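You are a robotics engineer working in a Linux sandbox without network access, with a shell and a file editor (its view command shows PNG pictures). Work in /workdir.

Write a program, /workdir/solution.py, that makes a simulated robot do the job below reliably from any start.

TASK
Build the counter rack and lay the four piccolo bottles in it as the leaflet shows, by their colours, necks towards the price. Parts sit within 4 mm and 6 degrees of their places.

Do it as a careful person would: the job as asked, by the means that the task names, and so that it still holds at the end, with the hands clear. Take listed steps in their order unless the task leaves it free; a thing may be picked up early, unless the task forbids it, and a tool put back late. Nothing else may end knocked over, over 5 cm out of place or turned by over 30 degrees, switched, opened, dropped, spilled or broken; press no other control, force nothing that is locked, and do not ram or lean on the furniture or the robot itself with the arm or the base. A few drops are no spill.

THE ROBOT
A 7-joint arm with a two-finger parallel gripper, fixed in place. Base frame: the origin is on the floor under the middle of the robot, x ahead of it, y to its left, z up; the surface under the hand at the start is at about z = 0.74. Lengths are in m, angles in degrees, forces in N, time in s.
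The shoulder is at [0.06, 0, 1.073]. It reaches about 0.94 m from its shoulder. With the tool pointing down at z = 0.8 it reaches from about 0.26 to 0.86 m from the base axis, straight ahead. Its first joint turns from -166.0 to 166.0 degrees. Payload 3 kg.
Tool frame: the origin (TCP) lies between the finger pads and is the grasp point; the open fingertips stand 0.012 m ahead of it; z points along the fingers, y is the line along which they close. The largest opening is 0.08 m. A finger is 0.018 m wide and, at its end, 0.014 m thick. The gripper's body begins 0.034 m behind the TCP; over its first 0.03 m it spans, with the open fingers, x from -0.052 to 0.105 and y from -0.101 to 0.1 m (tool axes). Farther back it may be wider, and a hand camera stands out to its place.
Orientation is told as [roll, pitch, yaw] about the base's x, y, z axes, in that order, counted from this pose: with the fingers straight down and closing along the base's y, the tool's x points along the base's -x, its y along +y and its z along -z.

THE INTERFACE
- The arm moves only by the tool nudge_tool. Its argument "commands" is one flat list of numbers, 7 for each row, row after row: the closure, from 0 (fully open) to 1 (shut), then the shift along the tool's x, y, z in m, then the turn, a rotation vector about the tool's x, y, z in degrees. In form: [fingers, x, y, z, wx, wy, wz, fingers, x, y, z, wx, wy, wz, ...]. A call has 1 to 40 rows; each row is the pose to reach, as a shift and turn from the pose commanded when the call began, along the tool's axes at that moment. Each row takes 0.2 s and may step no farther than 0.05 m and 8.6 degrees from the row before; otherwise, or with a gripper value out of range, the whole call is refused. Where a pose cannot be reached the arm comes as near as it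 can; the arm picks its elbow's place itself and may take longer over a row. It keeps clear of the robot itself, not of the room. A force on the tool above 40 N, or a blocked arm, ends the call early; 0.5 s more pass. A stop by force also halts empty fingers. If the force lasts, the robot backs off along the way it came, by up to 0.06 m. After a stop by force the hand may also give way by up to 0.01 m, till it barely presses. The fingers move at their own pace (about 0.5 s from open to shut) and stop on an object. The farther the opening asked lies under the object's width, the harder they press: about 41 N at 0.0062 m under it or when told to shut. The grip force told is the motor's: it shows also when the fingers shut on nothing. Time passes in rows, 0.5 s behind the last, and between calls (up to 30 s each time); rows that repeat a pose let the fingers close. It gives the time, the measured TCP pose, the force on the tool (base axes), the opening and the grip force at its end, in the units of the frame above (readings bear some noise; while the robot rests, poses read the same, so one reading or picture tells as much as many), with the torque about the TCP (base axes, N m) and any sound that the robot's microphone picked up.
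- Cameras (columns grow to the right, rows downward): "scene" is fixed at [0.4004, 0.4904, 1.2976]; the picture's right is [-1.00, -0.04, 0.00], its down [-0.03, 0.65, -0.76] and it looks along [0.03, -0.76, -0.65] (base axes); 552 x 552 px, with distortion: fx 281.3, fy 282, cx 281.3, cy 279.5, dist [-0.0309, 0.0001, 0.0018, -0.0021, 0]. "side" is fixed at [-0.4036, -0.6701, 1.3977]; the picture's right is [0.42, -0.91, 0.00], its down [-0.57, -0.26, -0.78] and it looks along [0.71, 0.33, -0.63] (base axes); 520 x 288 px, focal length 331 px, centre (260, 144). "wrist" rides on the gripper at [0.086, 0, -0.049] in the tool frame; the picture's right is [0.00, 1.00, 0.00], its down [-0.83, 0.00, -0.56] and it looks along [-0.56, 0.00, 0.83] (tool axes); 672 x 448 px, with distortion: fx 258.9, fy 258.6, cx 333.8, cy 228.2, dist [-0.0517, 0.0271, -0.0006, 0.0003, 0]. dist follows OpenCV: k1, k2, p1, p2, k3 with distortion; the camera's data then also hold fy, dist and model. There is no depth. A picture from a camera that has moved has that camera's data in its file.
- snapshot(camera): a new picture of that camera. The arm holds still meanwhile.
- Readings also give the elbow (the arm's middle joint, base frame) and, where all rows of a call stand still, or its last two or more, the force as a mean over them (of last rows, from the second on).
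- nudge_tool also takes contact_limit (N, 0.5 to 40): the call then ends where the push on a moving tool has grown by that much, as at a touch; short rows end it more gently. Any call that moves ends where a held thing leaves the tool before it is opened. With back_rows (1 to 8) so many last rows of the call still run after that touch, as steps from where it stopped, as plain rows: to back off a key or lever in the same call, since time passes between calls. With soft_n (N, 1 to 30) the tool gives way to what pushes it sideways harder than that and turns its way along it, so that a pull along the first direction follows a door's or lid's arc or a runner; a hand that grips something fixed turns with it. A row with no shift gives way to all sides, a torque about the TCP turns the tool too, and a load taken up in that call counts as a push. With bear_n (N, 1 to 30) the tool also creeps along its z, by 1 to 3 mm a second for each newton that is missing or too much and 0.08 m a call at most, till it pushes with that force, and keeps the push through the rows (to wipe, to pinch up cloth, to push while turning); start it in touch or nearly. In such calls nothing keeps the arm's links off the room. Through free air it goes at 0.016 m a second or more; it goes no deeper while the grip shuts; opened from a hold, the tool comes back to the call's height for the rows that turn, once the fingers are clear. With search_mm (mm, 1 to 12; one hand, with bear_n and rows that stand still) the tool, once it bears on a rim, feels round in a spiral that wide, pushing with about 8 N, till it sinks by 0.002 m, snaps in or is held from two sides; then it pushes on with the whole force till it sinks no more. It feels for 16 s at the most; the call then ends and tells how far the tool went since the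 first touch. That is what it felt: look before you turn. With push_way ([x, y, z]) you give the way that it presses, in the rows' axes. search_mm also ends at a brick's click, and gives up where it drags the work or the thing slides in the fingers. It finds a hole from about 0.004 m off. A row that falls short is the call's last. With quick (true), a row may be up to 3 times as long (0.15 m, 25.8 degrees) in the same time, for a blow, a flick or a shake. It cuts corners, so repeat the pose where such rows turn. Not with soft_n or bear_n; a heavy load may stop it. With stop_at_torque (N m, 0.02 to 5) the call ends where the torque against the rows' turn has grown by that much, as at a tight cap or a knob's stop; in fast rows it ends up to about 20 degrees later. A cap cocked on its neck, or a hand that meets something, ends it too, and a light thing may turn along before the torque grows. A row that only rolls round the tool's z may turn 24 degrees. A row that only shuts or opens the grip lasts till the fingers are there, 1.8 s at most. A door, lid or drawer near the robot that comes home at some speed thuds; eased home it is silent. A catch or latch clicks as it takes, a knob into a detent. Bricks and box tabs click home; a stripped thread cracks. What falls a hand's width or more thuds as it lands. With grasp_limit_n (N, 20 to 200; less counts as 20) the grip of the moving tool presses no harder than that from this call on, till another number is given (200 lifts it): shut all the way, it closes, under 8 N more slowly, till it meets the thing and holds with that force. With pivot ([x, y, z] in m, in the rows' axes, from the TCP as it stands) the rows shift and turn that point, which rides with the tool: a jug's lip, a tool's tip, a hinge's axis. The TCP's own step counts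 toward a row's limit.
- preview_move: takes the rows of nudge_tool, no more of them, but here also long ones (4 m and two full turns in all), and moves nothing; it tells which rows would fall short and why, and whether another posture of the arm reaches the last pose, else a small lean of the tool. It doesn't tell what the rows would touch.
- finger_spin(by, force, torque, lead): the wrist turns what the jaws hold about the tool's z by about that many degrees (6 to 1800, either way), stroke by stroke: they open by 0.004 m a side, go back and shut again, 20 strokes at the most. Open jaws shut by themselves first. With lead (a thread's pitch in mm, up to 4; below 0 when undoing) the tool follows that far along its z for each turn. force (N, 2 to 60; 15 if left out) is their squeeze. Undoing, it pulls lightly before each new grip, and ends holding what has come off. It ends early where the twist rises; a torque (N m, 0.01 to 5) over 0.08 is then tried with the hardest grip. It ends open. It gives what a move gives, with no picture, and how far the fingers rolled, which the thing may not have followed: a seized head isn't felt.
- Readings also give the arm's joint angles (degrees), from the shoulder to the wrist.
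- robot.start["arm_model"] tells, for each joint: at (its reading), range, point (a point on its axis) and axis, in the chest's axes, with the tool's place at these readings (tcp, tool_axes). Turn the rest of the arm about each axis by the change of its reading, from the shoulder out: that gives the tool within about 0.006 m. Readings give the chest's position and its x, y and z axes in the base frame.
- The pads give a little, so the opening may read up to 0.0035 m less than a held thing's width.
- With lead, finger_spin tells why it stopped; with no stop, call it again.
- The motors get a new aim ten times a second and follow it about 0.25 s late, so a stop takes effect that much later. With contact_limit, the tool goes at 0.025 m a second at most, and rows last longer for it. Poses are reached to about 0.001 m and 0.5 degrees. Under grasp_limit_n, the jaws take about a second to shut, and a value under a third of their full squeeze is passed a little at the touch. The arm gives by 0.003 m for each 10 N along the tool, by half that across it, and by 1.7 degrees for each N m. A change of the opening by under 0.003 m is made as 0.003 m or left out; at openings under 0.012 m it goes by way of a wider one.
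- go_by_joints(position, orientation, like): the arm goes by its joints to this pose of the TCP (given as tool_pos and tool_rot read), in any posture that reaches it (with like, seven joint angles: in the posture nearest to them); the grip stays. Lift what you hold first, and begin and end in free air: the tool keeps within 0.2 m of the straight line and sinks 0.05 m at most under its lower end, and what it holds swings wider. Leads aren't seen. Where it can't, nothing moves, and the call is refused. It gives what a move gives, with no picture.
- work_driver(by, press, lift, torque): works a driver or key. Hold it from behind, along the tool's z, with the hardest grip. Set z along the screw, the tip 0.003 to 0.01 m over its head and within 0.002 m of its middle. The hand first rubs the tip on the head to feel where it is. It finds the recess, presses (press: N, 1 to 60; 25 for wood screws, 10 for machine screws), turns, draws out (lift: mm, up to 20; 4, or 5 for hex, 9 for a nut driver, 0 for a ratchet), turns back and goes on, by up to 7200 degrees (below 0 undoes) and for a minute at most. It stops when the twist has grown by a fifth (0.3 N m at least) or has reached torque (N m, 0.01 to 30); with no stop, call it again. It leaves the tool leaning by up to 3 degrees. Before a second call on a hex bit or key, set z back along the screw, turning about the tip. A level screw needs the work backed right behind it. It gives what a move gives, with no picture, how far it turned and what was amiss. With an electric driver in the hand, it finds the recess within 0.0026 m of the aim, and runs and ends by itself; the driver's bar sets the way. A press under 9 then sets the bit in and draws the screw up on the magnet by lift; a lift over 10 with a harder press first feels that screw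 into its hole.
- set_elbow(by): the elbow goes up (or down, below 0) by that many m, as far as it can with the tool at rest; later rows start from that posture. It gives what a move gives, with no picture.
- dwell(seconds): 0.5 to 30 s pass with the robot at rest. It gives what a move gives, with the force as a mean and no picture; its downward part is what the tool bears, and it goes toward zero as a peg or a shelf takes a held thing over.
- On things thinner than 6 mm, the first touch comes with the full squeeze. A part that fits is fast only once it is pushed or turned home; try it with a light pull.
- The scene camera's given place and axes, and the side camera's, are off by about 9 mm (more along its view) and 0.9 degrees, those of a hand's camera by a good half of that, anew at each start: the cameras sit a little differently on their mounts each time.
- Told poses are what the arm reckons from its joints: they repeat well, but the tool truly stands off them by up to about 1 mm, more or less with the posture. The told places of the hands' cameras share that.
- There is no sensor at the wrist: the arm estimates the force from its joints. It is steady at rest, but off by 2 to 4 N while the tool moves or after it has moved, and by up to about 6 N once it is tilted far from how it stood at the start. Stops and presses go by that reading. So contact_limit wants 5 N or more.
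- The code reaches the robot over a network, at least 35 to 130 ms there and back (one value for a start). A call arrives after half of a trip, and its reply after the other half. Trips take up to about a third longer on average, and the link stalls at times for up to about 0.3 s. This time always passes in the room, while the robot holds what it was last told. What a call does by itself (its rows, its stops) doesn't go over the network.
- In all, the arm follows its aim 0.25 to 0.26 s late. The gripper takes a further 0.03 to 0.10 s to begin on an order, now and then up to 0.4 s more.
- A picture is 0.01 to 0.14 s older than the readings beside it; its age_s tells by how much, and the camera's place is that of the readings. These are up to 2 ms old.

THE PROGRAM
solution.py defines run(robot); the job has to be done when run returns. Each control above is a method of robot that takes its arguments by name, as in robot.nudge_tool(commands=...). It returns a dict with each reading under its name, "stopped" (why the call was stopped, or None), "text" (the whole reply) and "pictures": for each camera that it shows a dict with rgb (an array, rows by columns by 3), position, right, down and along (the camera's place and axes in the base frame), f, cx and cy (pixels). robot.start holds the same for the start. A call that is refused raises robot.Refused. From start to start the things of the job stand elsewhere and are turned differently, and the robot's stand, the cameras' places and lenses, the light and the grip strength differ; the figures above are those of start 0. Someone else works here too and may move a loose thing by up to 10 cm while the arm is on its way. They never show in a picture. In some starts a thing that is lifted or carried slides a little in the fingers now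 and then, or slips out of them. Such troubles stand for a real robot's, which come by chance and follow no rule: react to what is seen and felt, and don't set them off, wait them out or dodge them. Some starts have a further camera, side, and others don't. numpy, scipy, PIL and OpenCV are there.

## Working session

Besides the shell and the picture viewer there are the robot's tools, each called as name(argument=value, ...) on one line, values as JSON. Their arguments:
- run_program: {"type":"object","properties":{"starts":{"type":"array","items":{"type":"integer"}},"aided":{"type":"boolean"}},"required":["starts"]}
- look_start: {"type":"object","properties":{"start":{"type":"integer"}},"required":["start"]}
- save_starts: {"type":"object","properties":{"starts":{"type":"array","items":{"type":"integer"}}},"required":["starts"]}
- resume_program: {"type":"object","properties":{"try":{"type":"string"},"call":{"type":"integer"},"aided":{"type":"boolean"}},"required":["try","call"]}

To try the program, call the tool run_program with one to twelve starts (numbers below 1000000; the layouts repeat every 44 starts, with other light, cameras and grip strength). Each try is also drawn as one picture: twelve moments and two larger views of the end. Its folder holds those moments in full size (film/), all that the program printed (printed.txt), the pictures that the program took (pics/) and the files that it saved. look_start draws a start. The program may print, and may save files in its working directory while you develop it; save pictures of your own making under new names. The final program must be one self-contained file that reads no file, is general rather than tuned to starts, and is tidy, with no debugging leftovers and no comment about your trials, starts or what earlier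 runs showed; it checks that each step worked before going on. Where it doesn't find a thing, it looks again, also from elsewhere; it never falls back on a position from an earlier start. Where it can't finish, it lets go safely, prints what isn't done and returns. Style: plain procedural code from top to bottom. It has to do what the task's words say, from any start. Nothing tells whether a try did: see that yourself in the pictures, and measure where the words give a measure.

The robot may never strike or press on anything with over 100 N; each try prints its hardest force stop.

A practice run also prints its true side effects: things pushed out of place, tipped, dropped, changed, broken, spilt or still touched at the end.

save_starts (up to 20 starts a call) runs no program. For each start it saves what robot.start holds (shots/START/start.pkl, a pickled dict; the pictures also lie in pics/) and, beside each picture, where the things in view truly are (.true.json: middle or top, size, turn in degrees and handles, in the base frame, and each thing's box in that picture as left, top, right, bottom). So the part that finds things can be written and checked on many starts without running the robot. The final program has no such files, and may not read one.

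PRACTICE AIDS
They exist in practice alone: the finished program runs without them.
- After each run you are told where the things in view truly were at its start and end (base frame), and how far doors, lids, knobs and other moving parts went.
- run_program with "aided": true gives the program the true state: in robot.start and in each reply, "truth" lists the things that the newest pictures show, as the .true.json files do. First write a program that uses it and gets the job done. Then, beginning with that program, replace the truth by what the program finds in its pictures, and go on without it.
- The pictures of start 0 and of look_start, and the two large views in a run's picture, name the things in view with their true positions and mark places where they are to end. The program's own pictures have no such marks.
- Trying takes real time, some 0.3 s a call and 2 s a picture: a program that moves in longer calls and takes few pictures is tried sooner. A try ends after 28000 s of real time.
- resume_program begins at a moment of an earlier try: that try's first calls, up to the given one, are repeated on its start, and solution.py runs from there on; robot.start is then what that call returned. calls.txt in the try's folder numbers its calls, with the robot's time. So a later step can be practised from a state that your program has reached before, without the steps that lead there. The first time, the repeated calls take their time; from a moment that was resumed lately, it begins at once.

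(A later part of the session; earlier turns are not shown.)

View /workdir/tmp/e78.png

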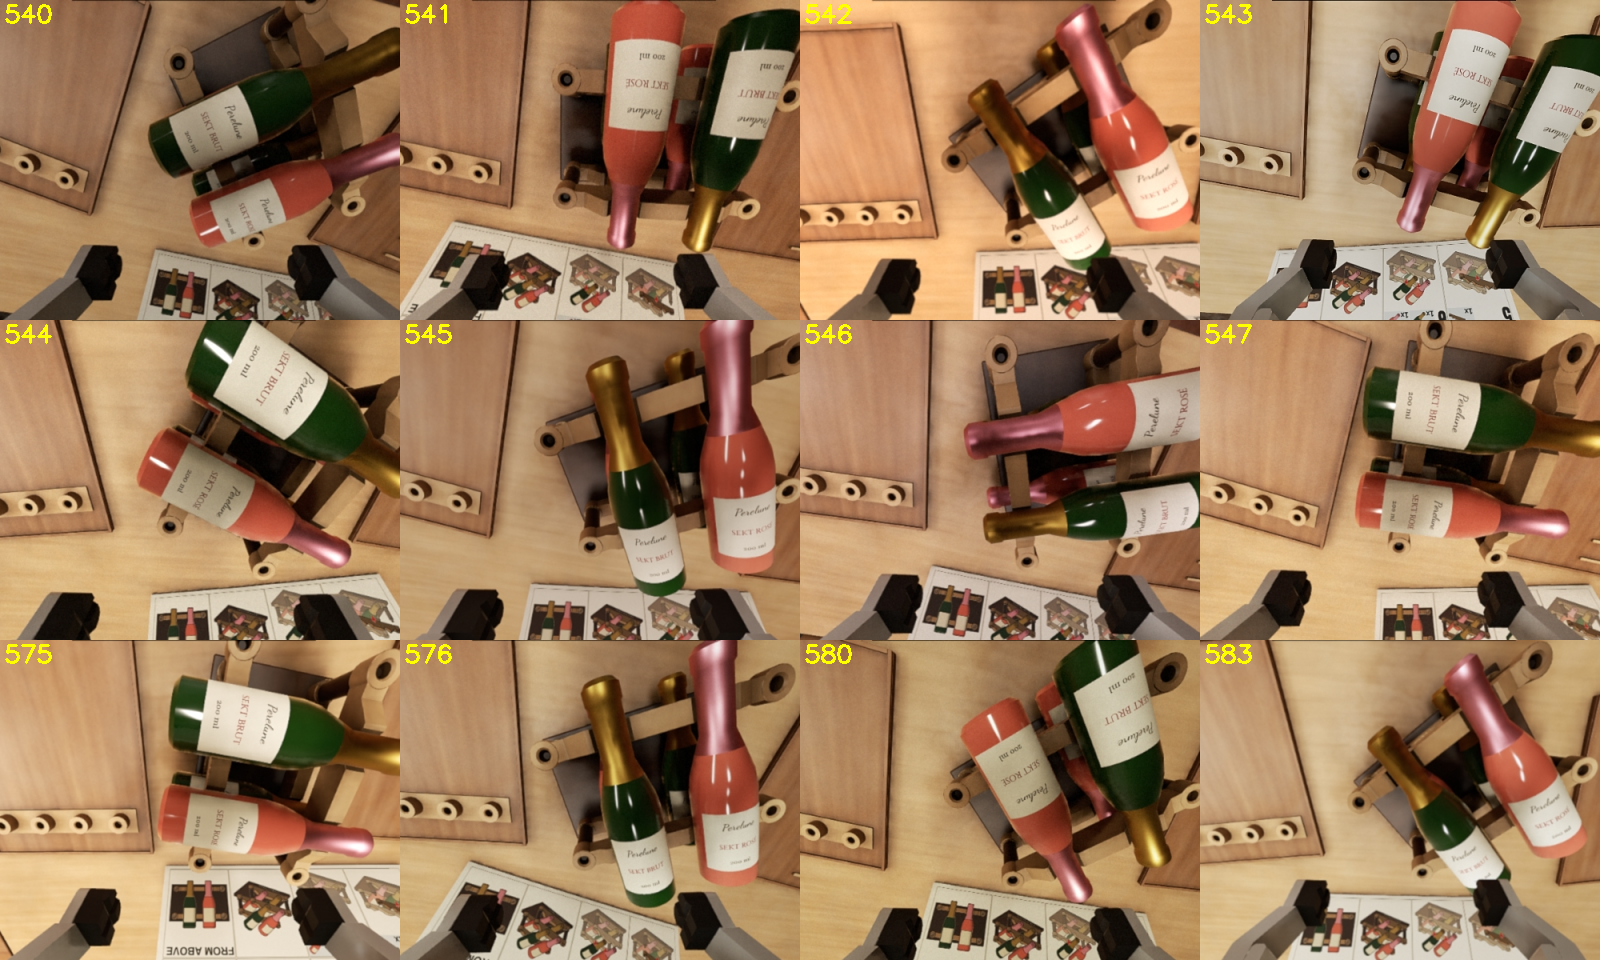

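View /workdir/tmp/a.png

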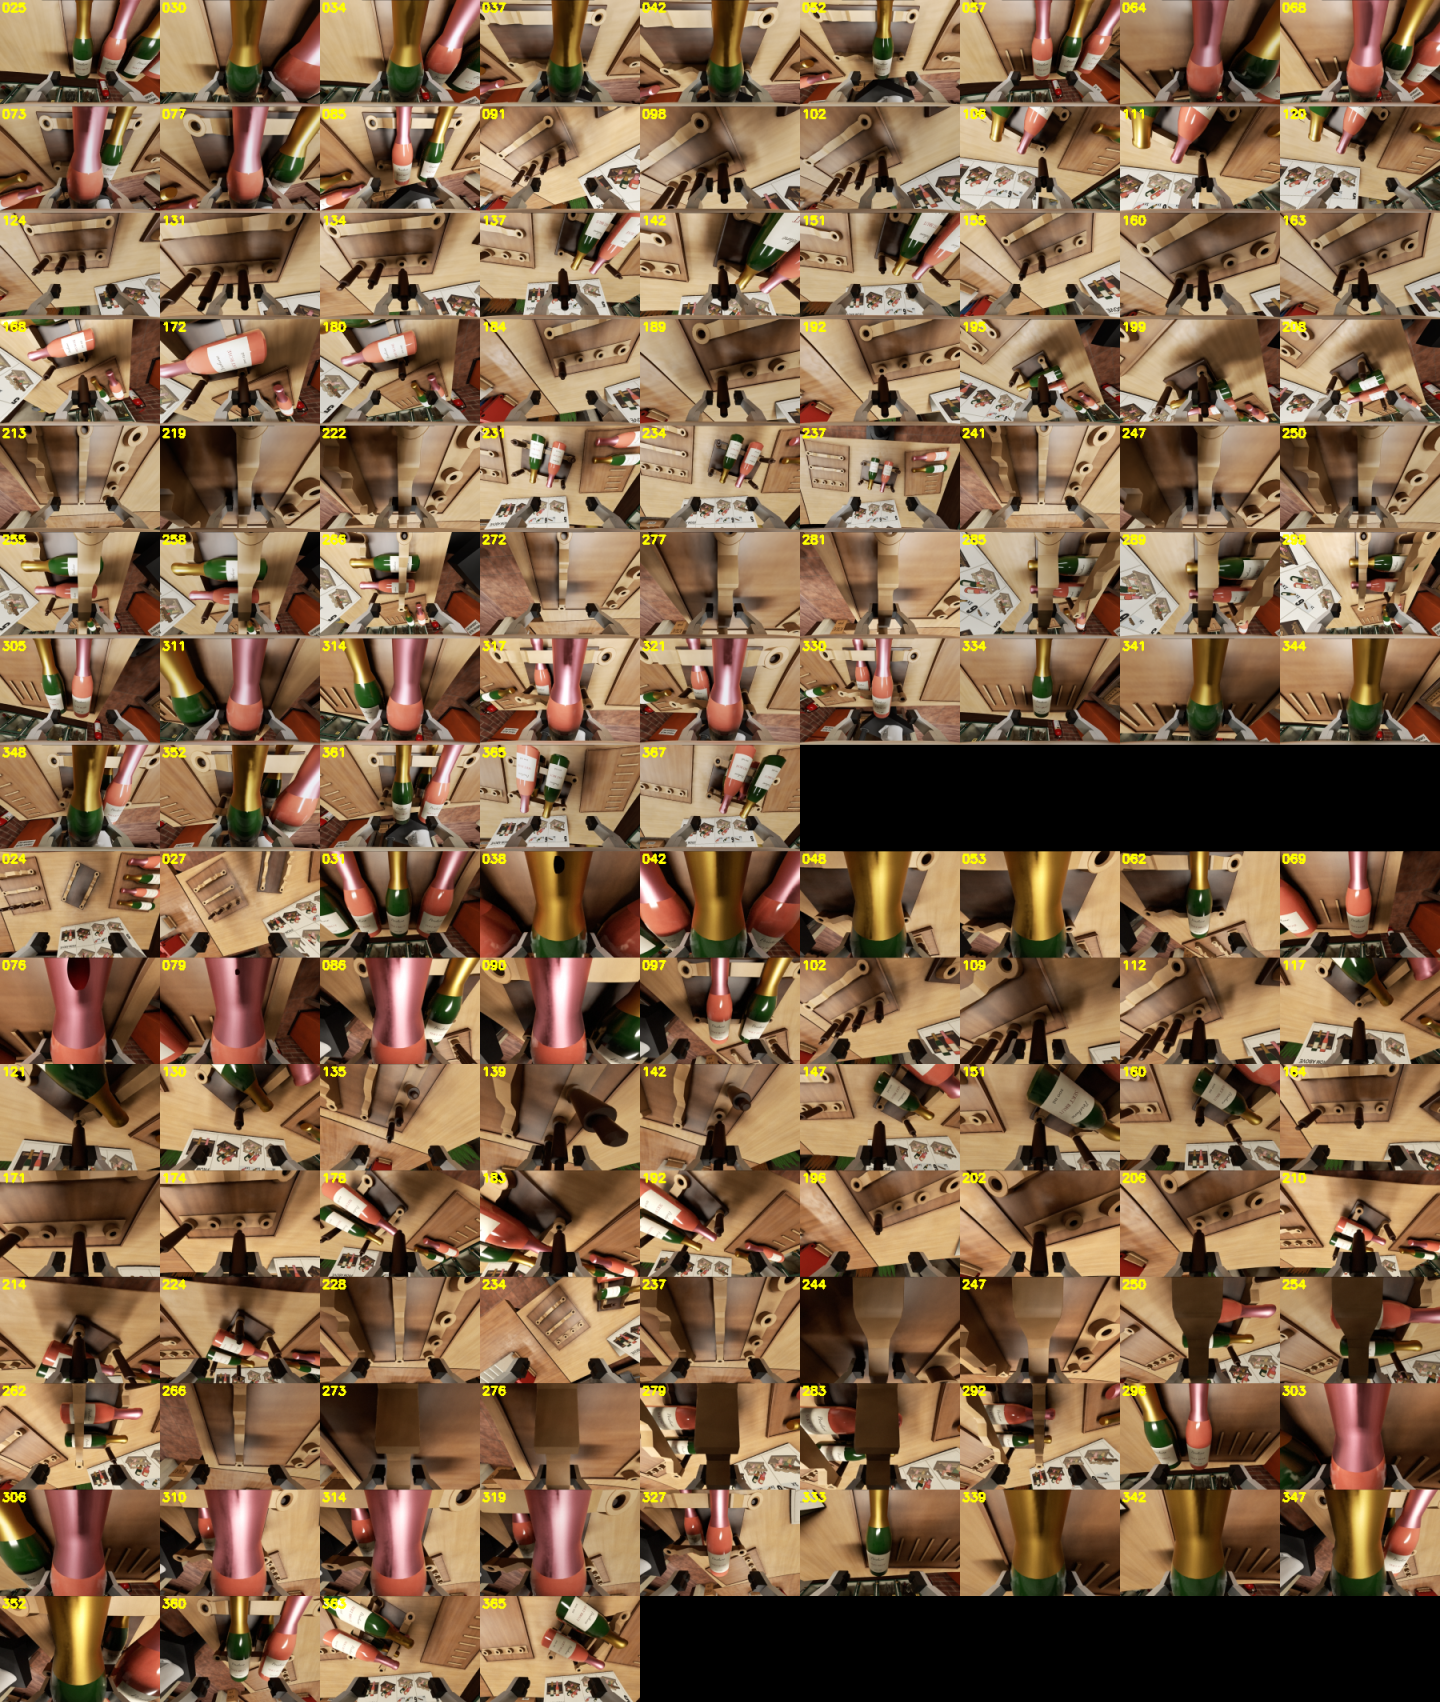

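View /workdir/tmp/b.png

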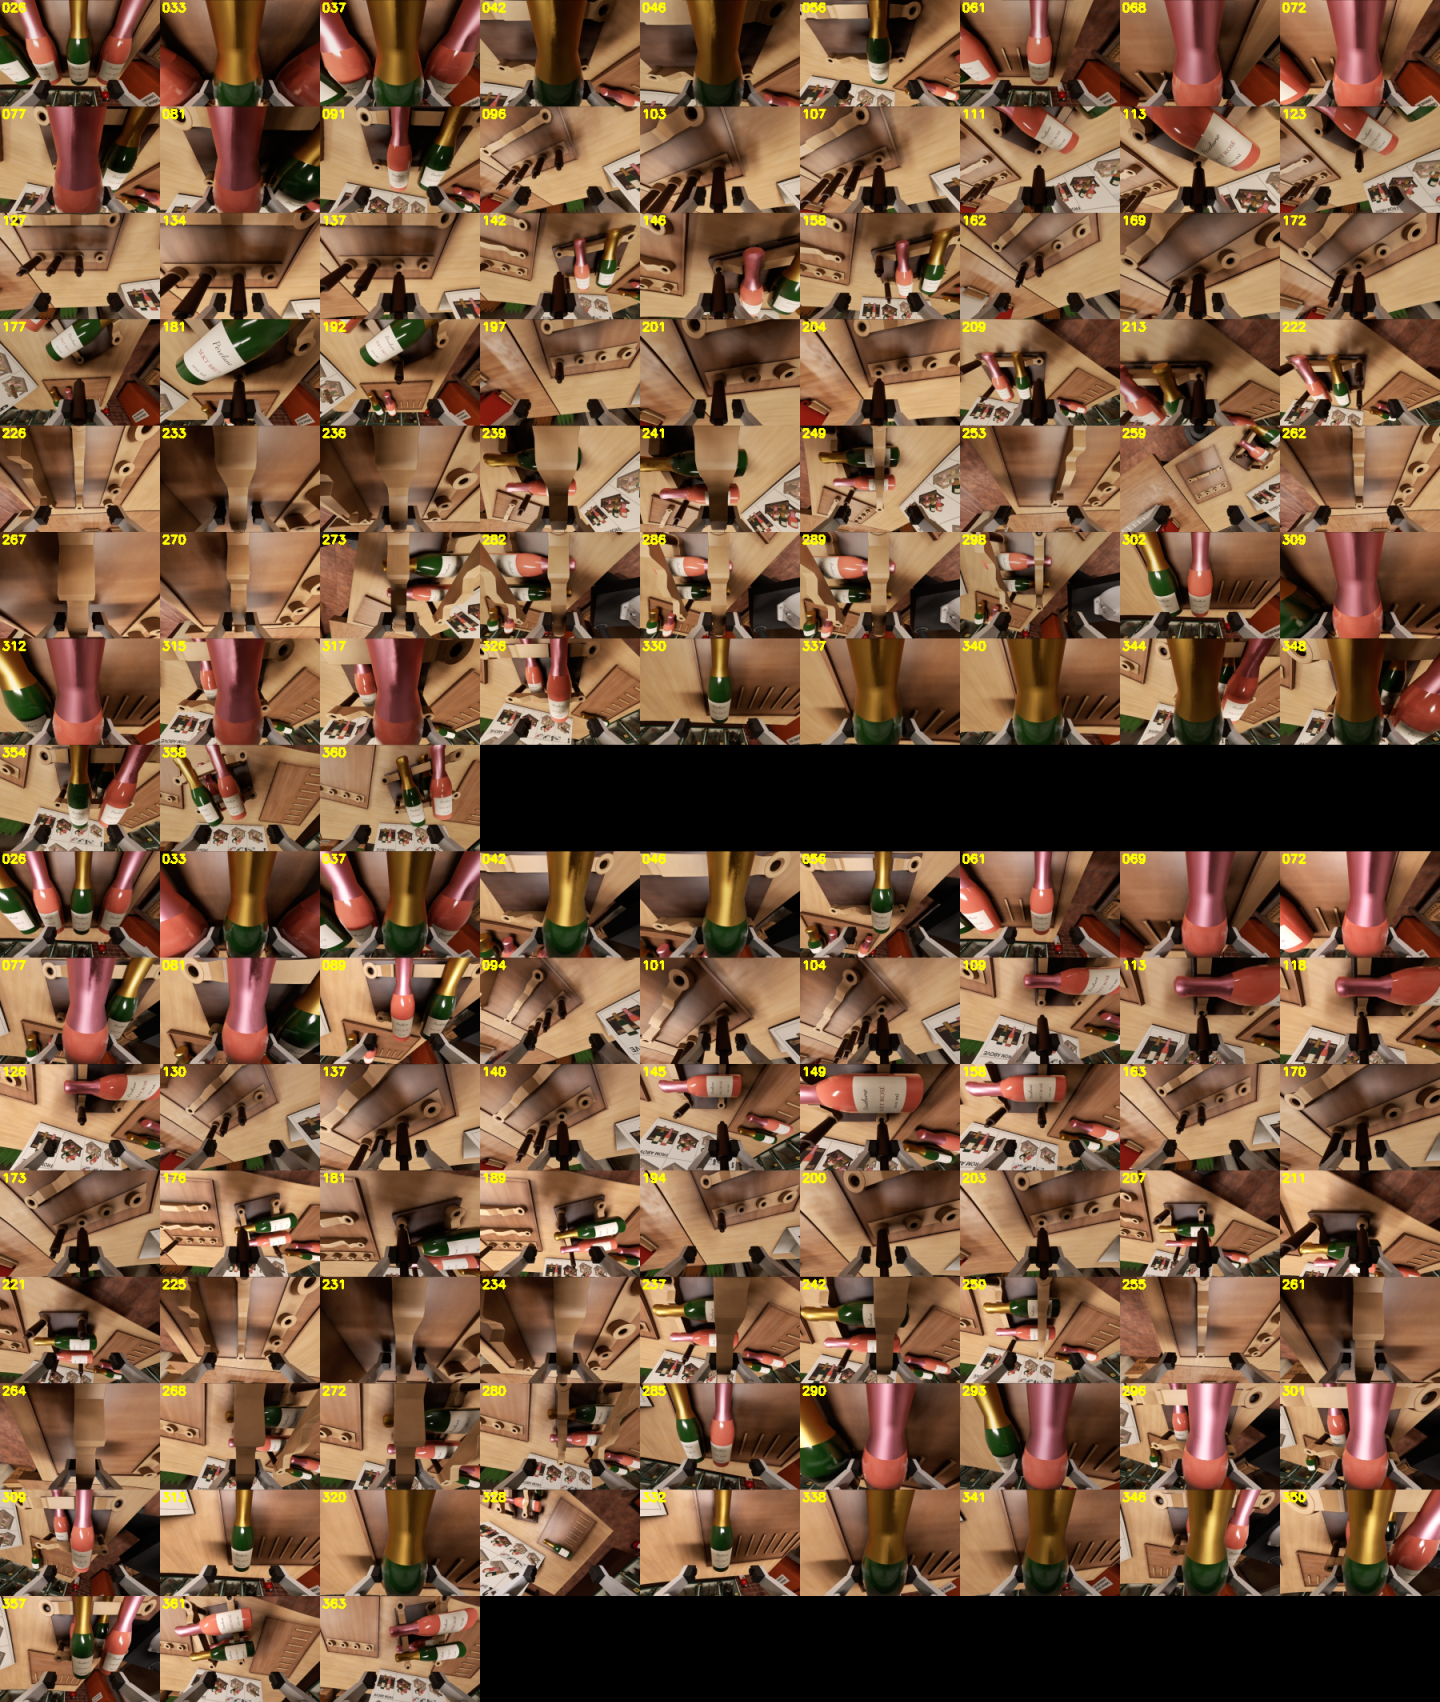

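View /workdir/tmp/c.png

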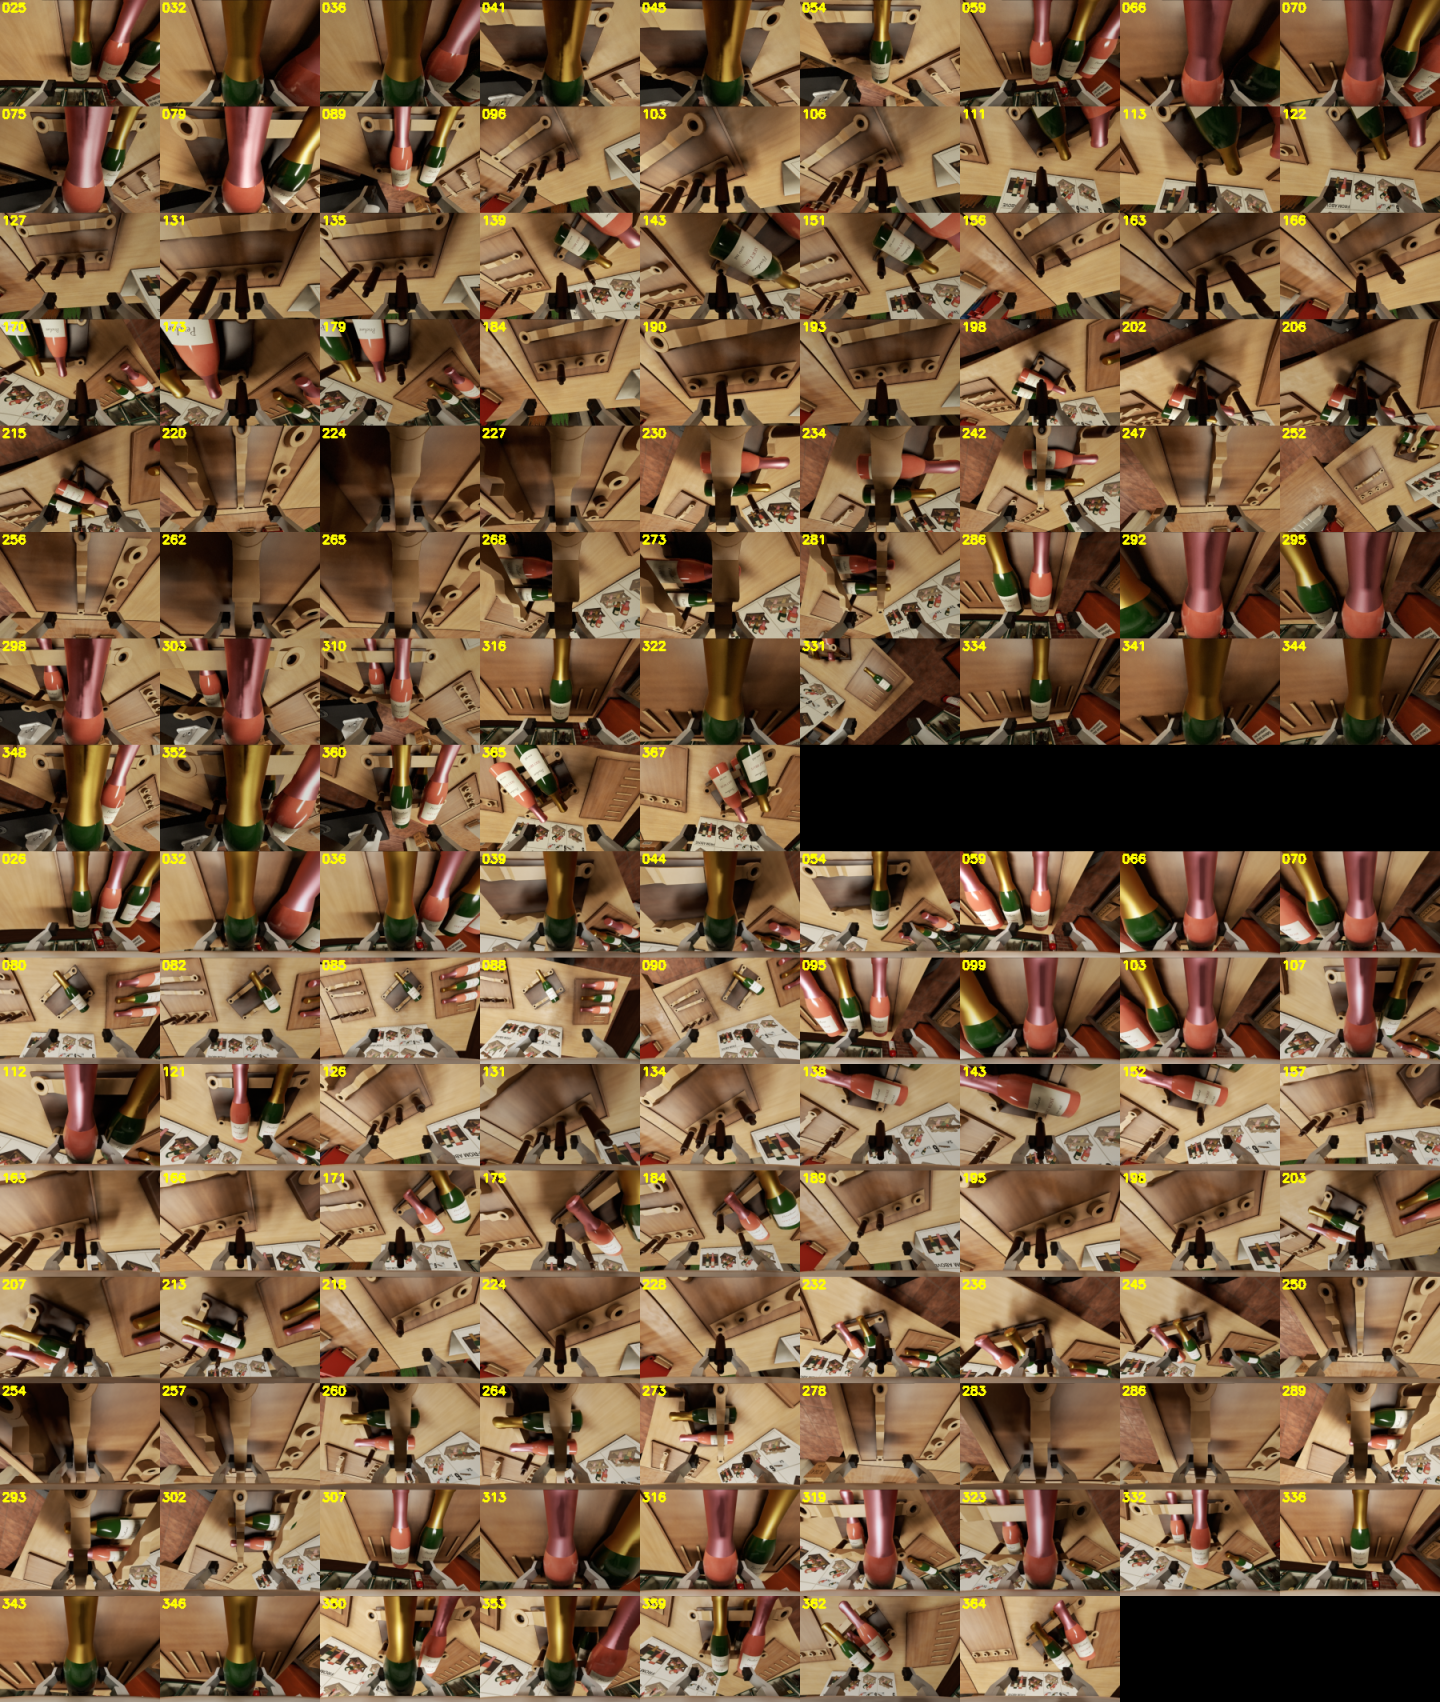

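```bash
cd /workdir && md5sum solution.py runs/077_start516/solution.py runs/078_start583/solution.py && python -c "import ast;ast.parse(open('solution.py').read());print('parses')" && grep -ncE 'open\(|pickle|truth|_dev' solution.py
```

```text
0182a22c9f63b37ce32b6929026aec06  solution.py
0182a22c9f63b37ce32b6929026aec06  runs/077_start516/solution.py
0182a22c9f63b37ce32b6929026aec06  runs/078_start583/solution.py
parses
0
```

```bash
cd /workdir && md5sum solution.py && wc -l solution.py && python3 -c "import ast;ast.parse(open('solution.py').read());print('parses')" && grep -nE "open\(|pickle|truth|imwrite|np\.load|np\.save" solution.py || echo "no file access or truth use"
```

```text
0182a22c9f63b37ce32b6929026aec06  solution.py
1494 solution.py
parses
no file access or truth use
```

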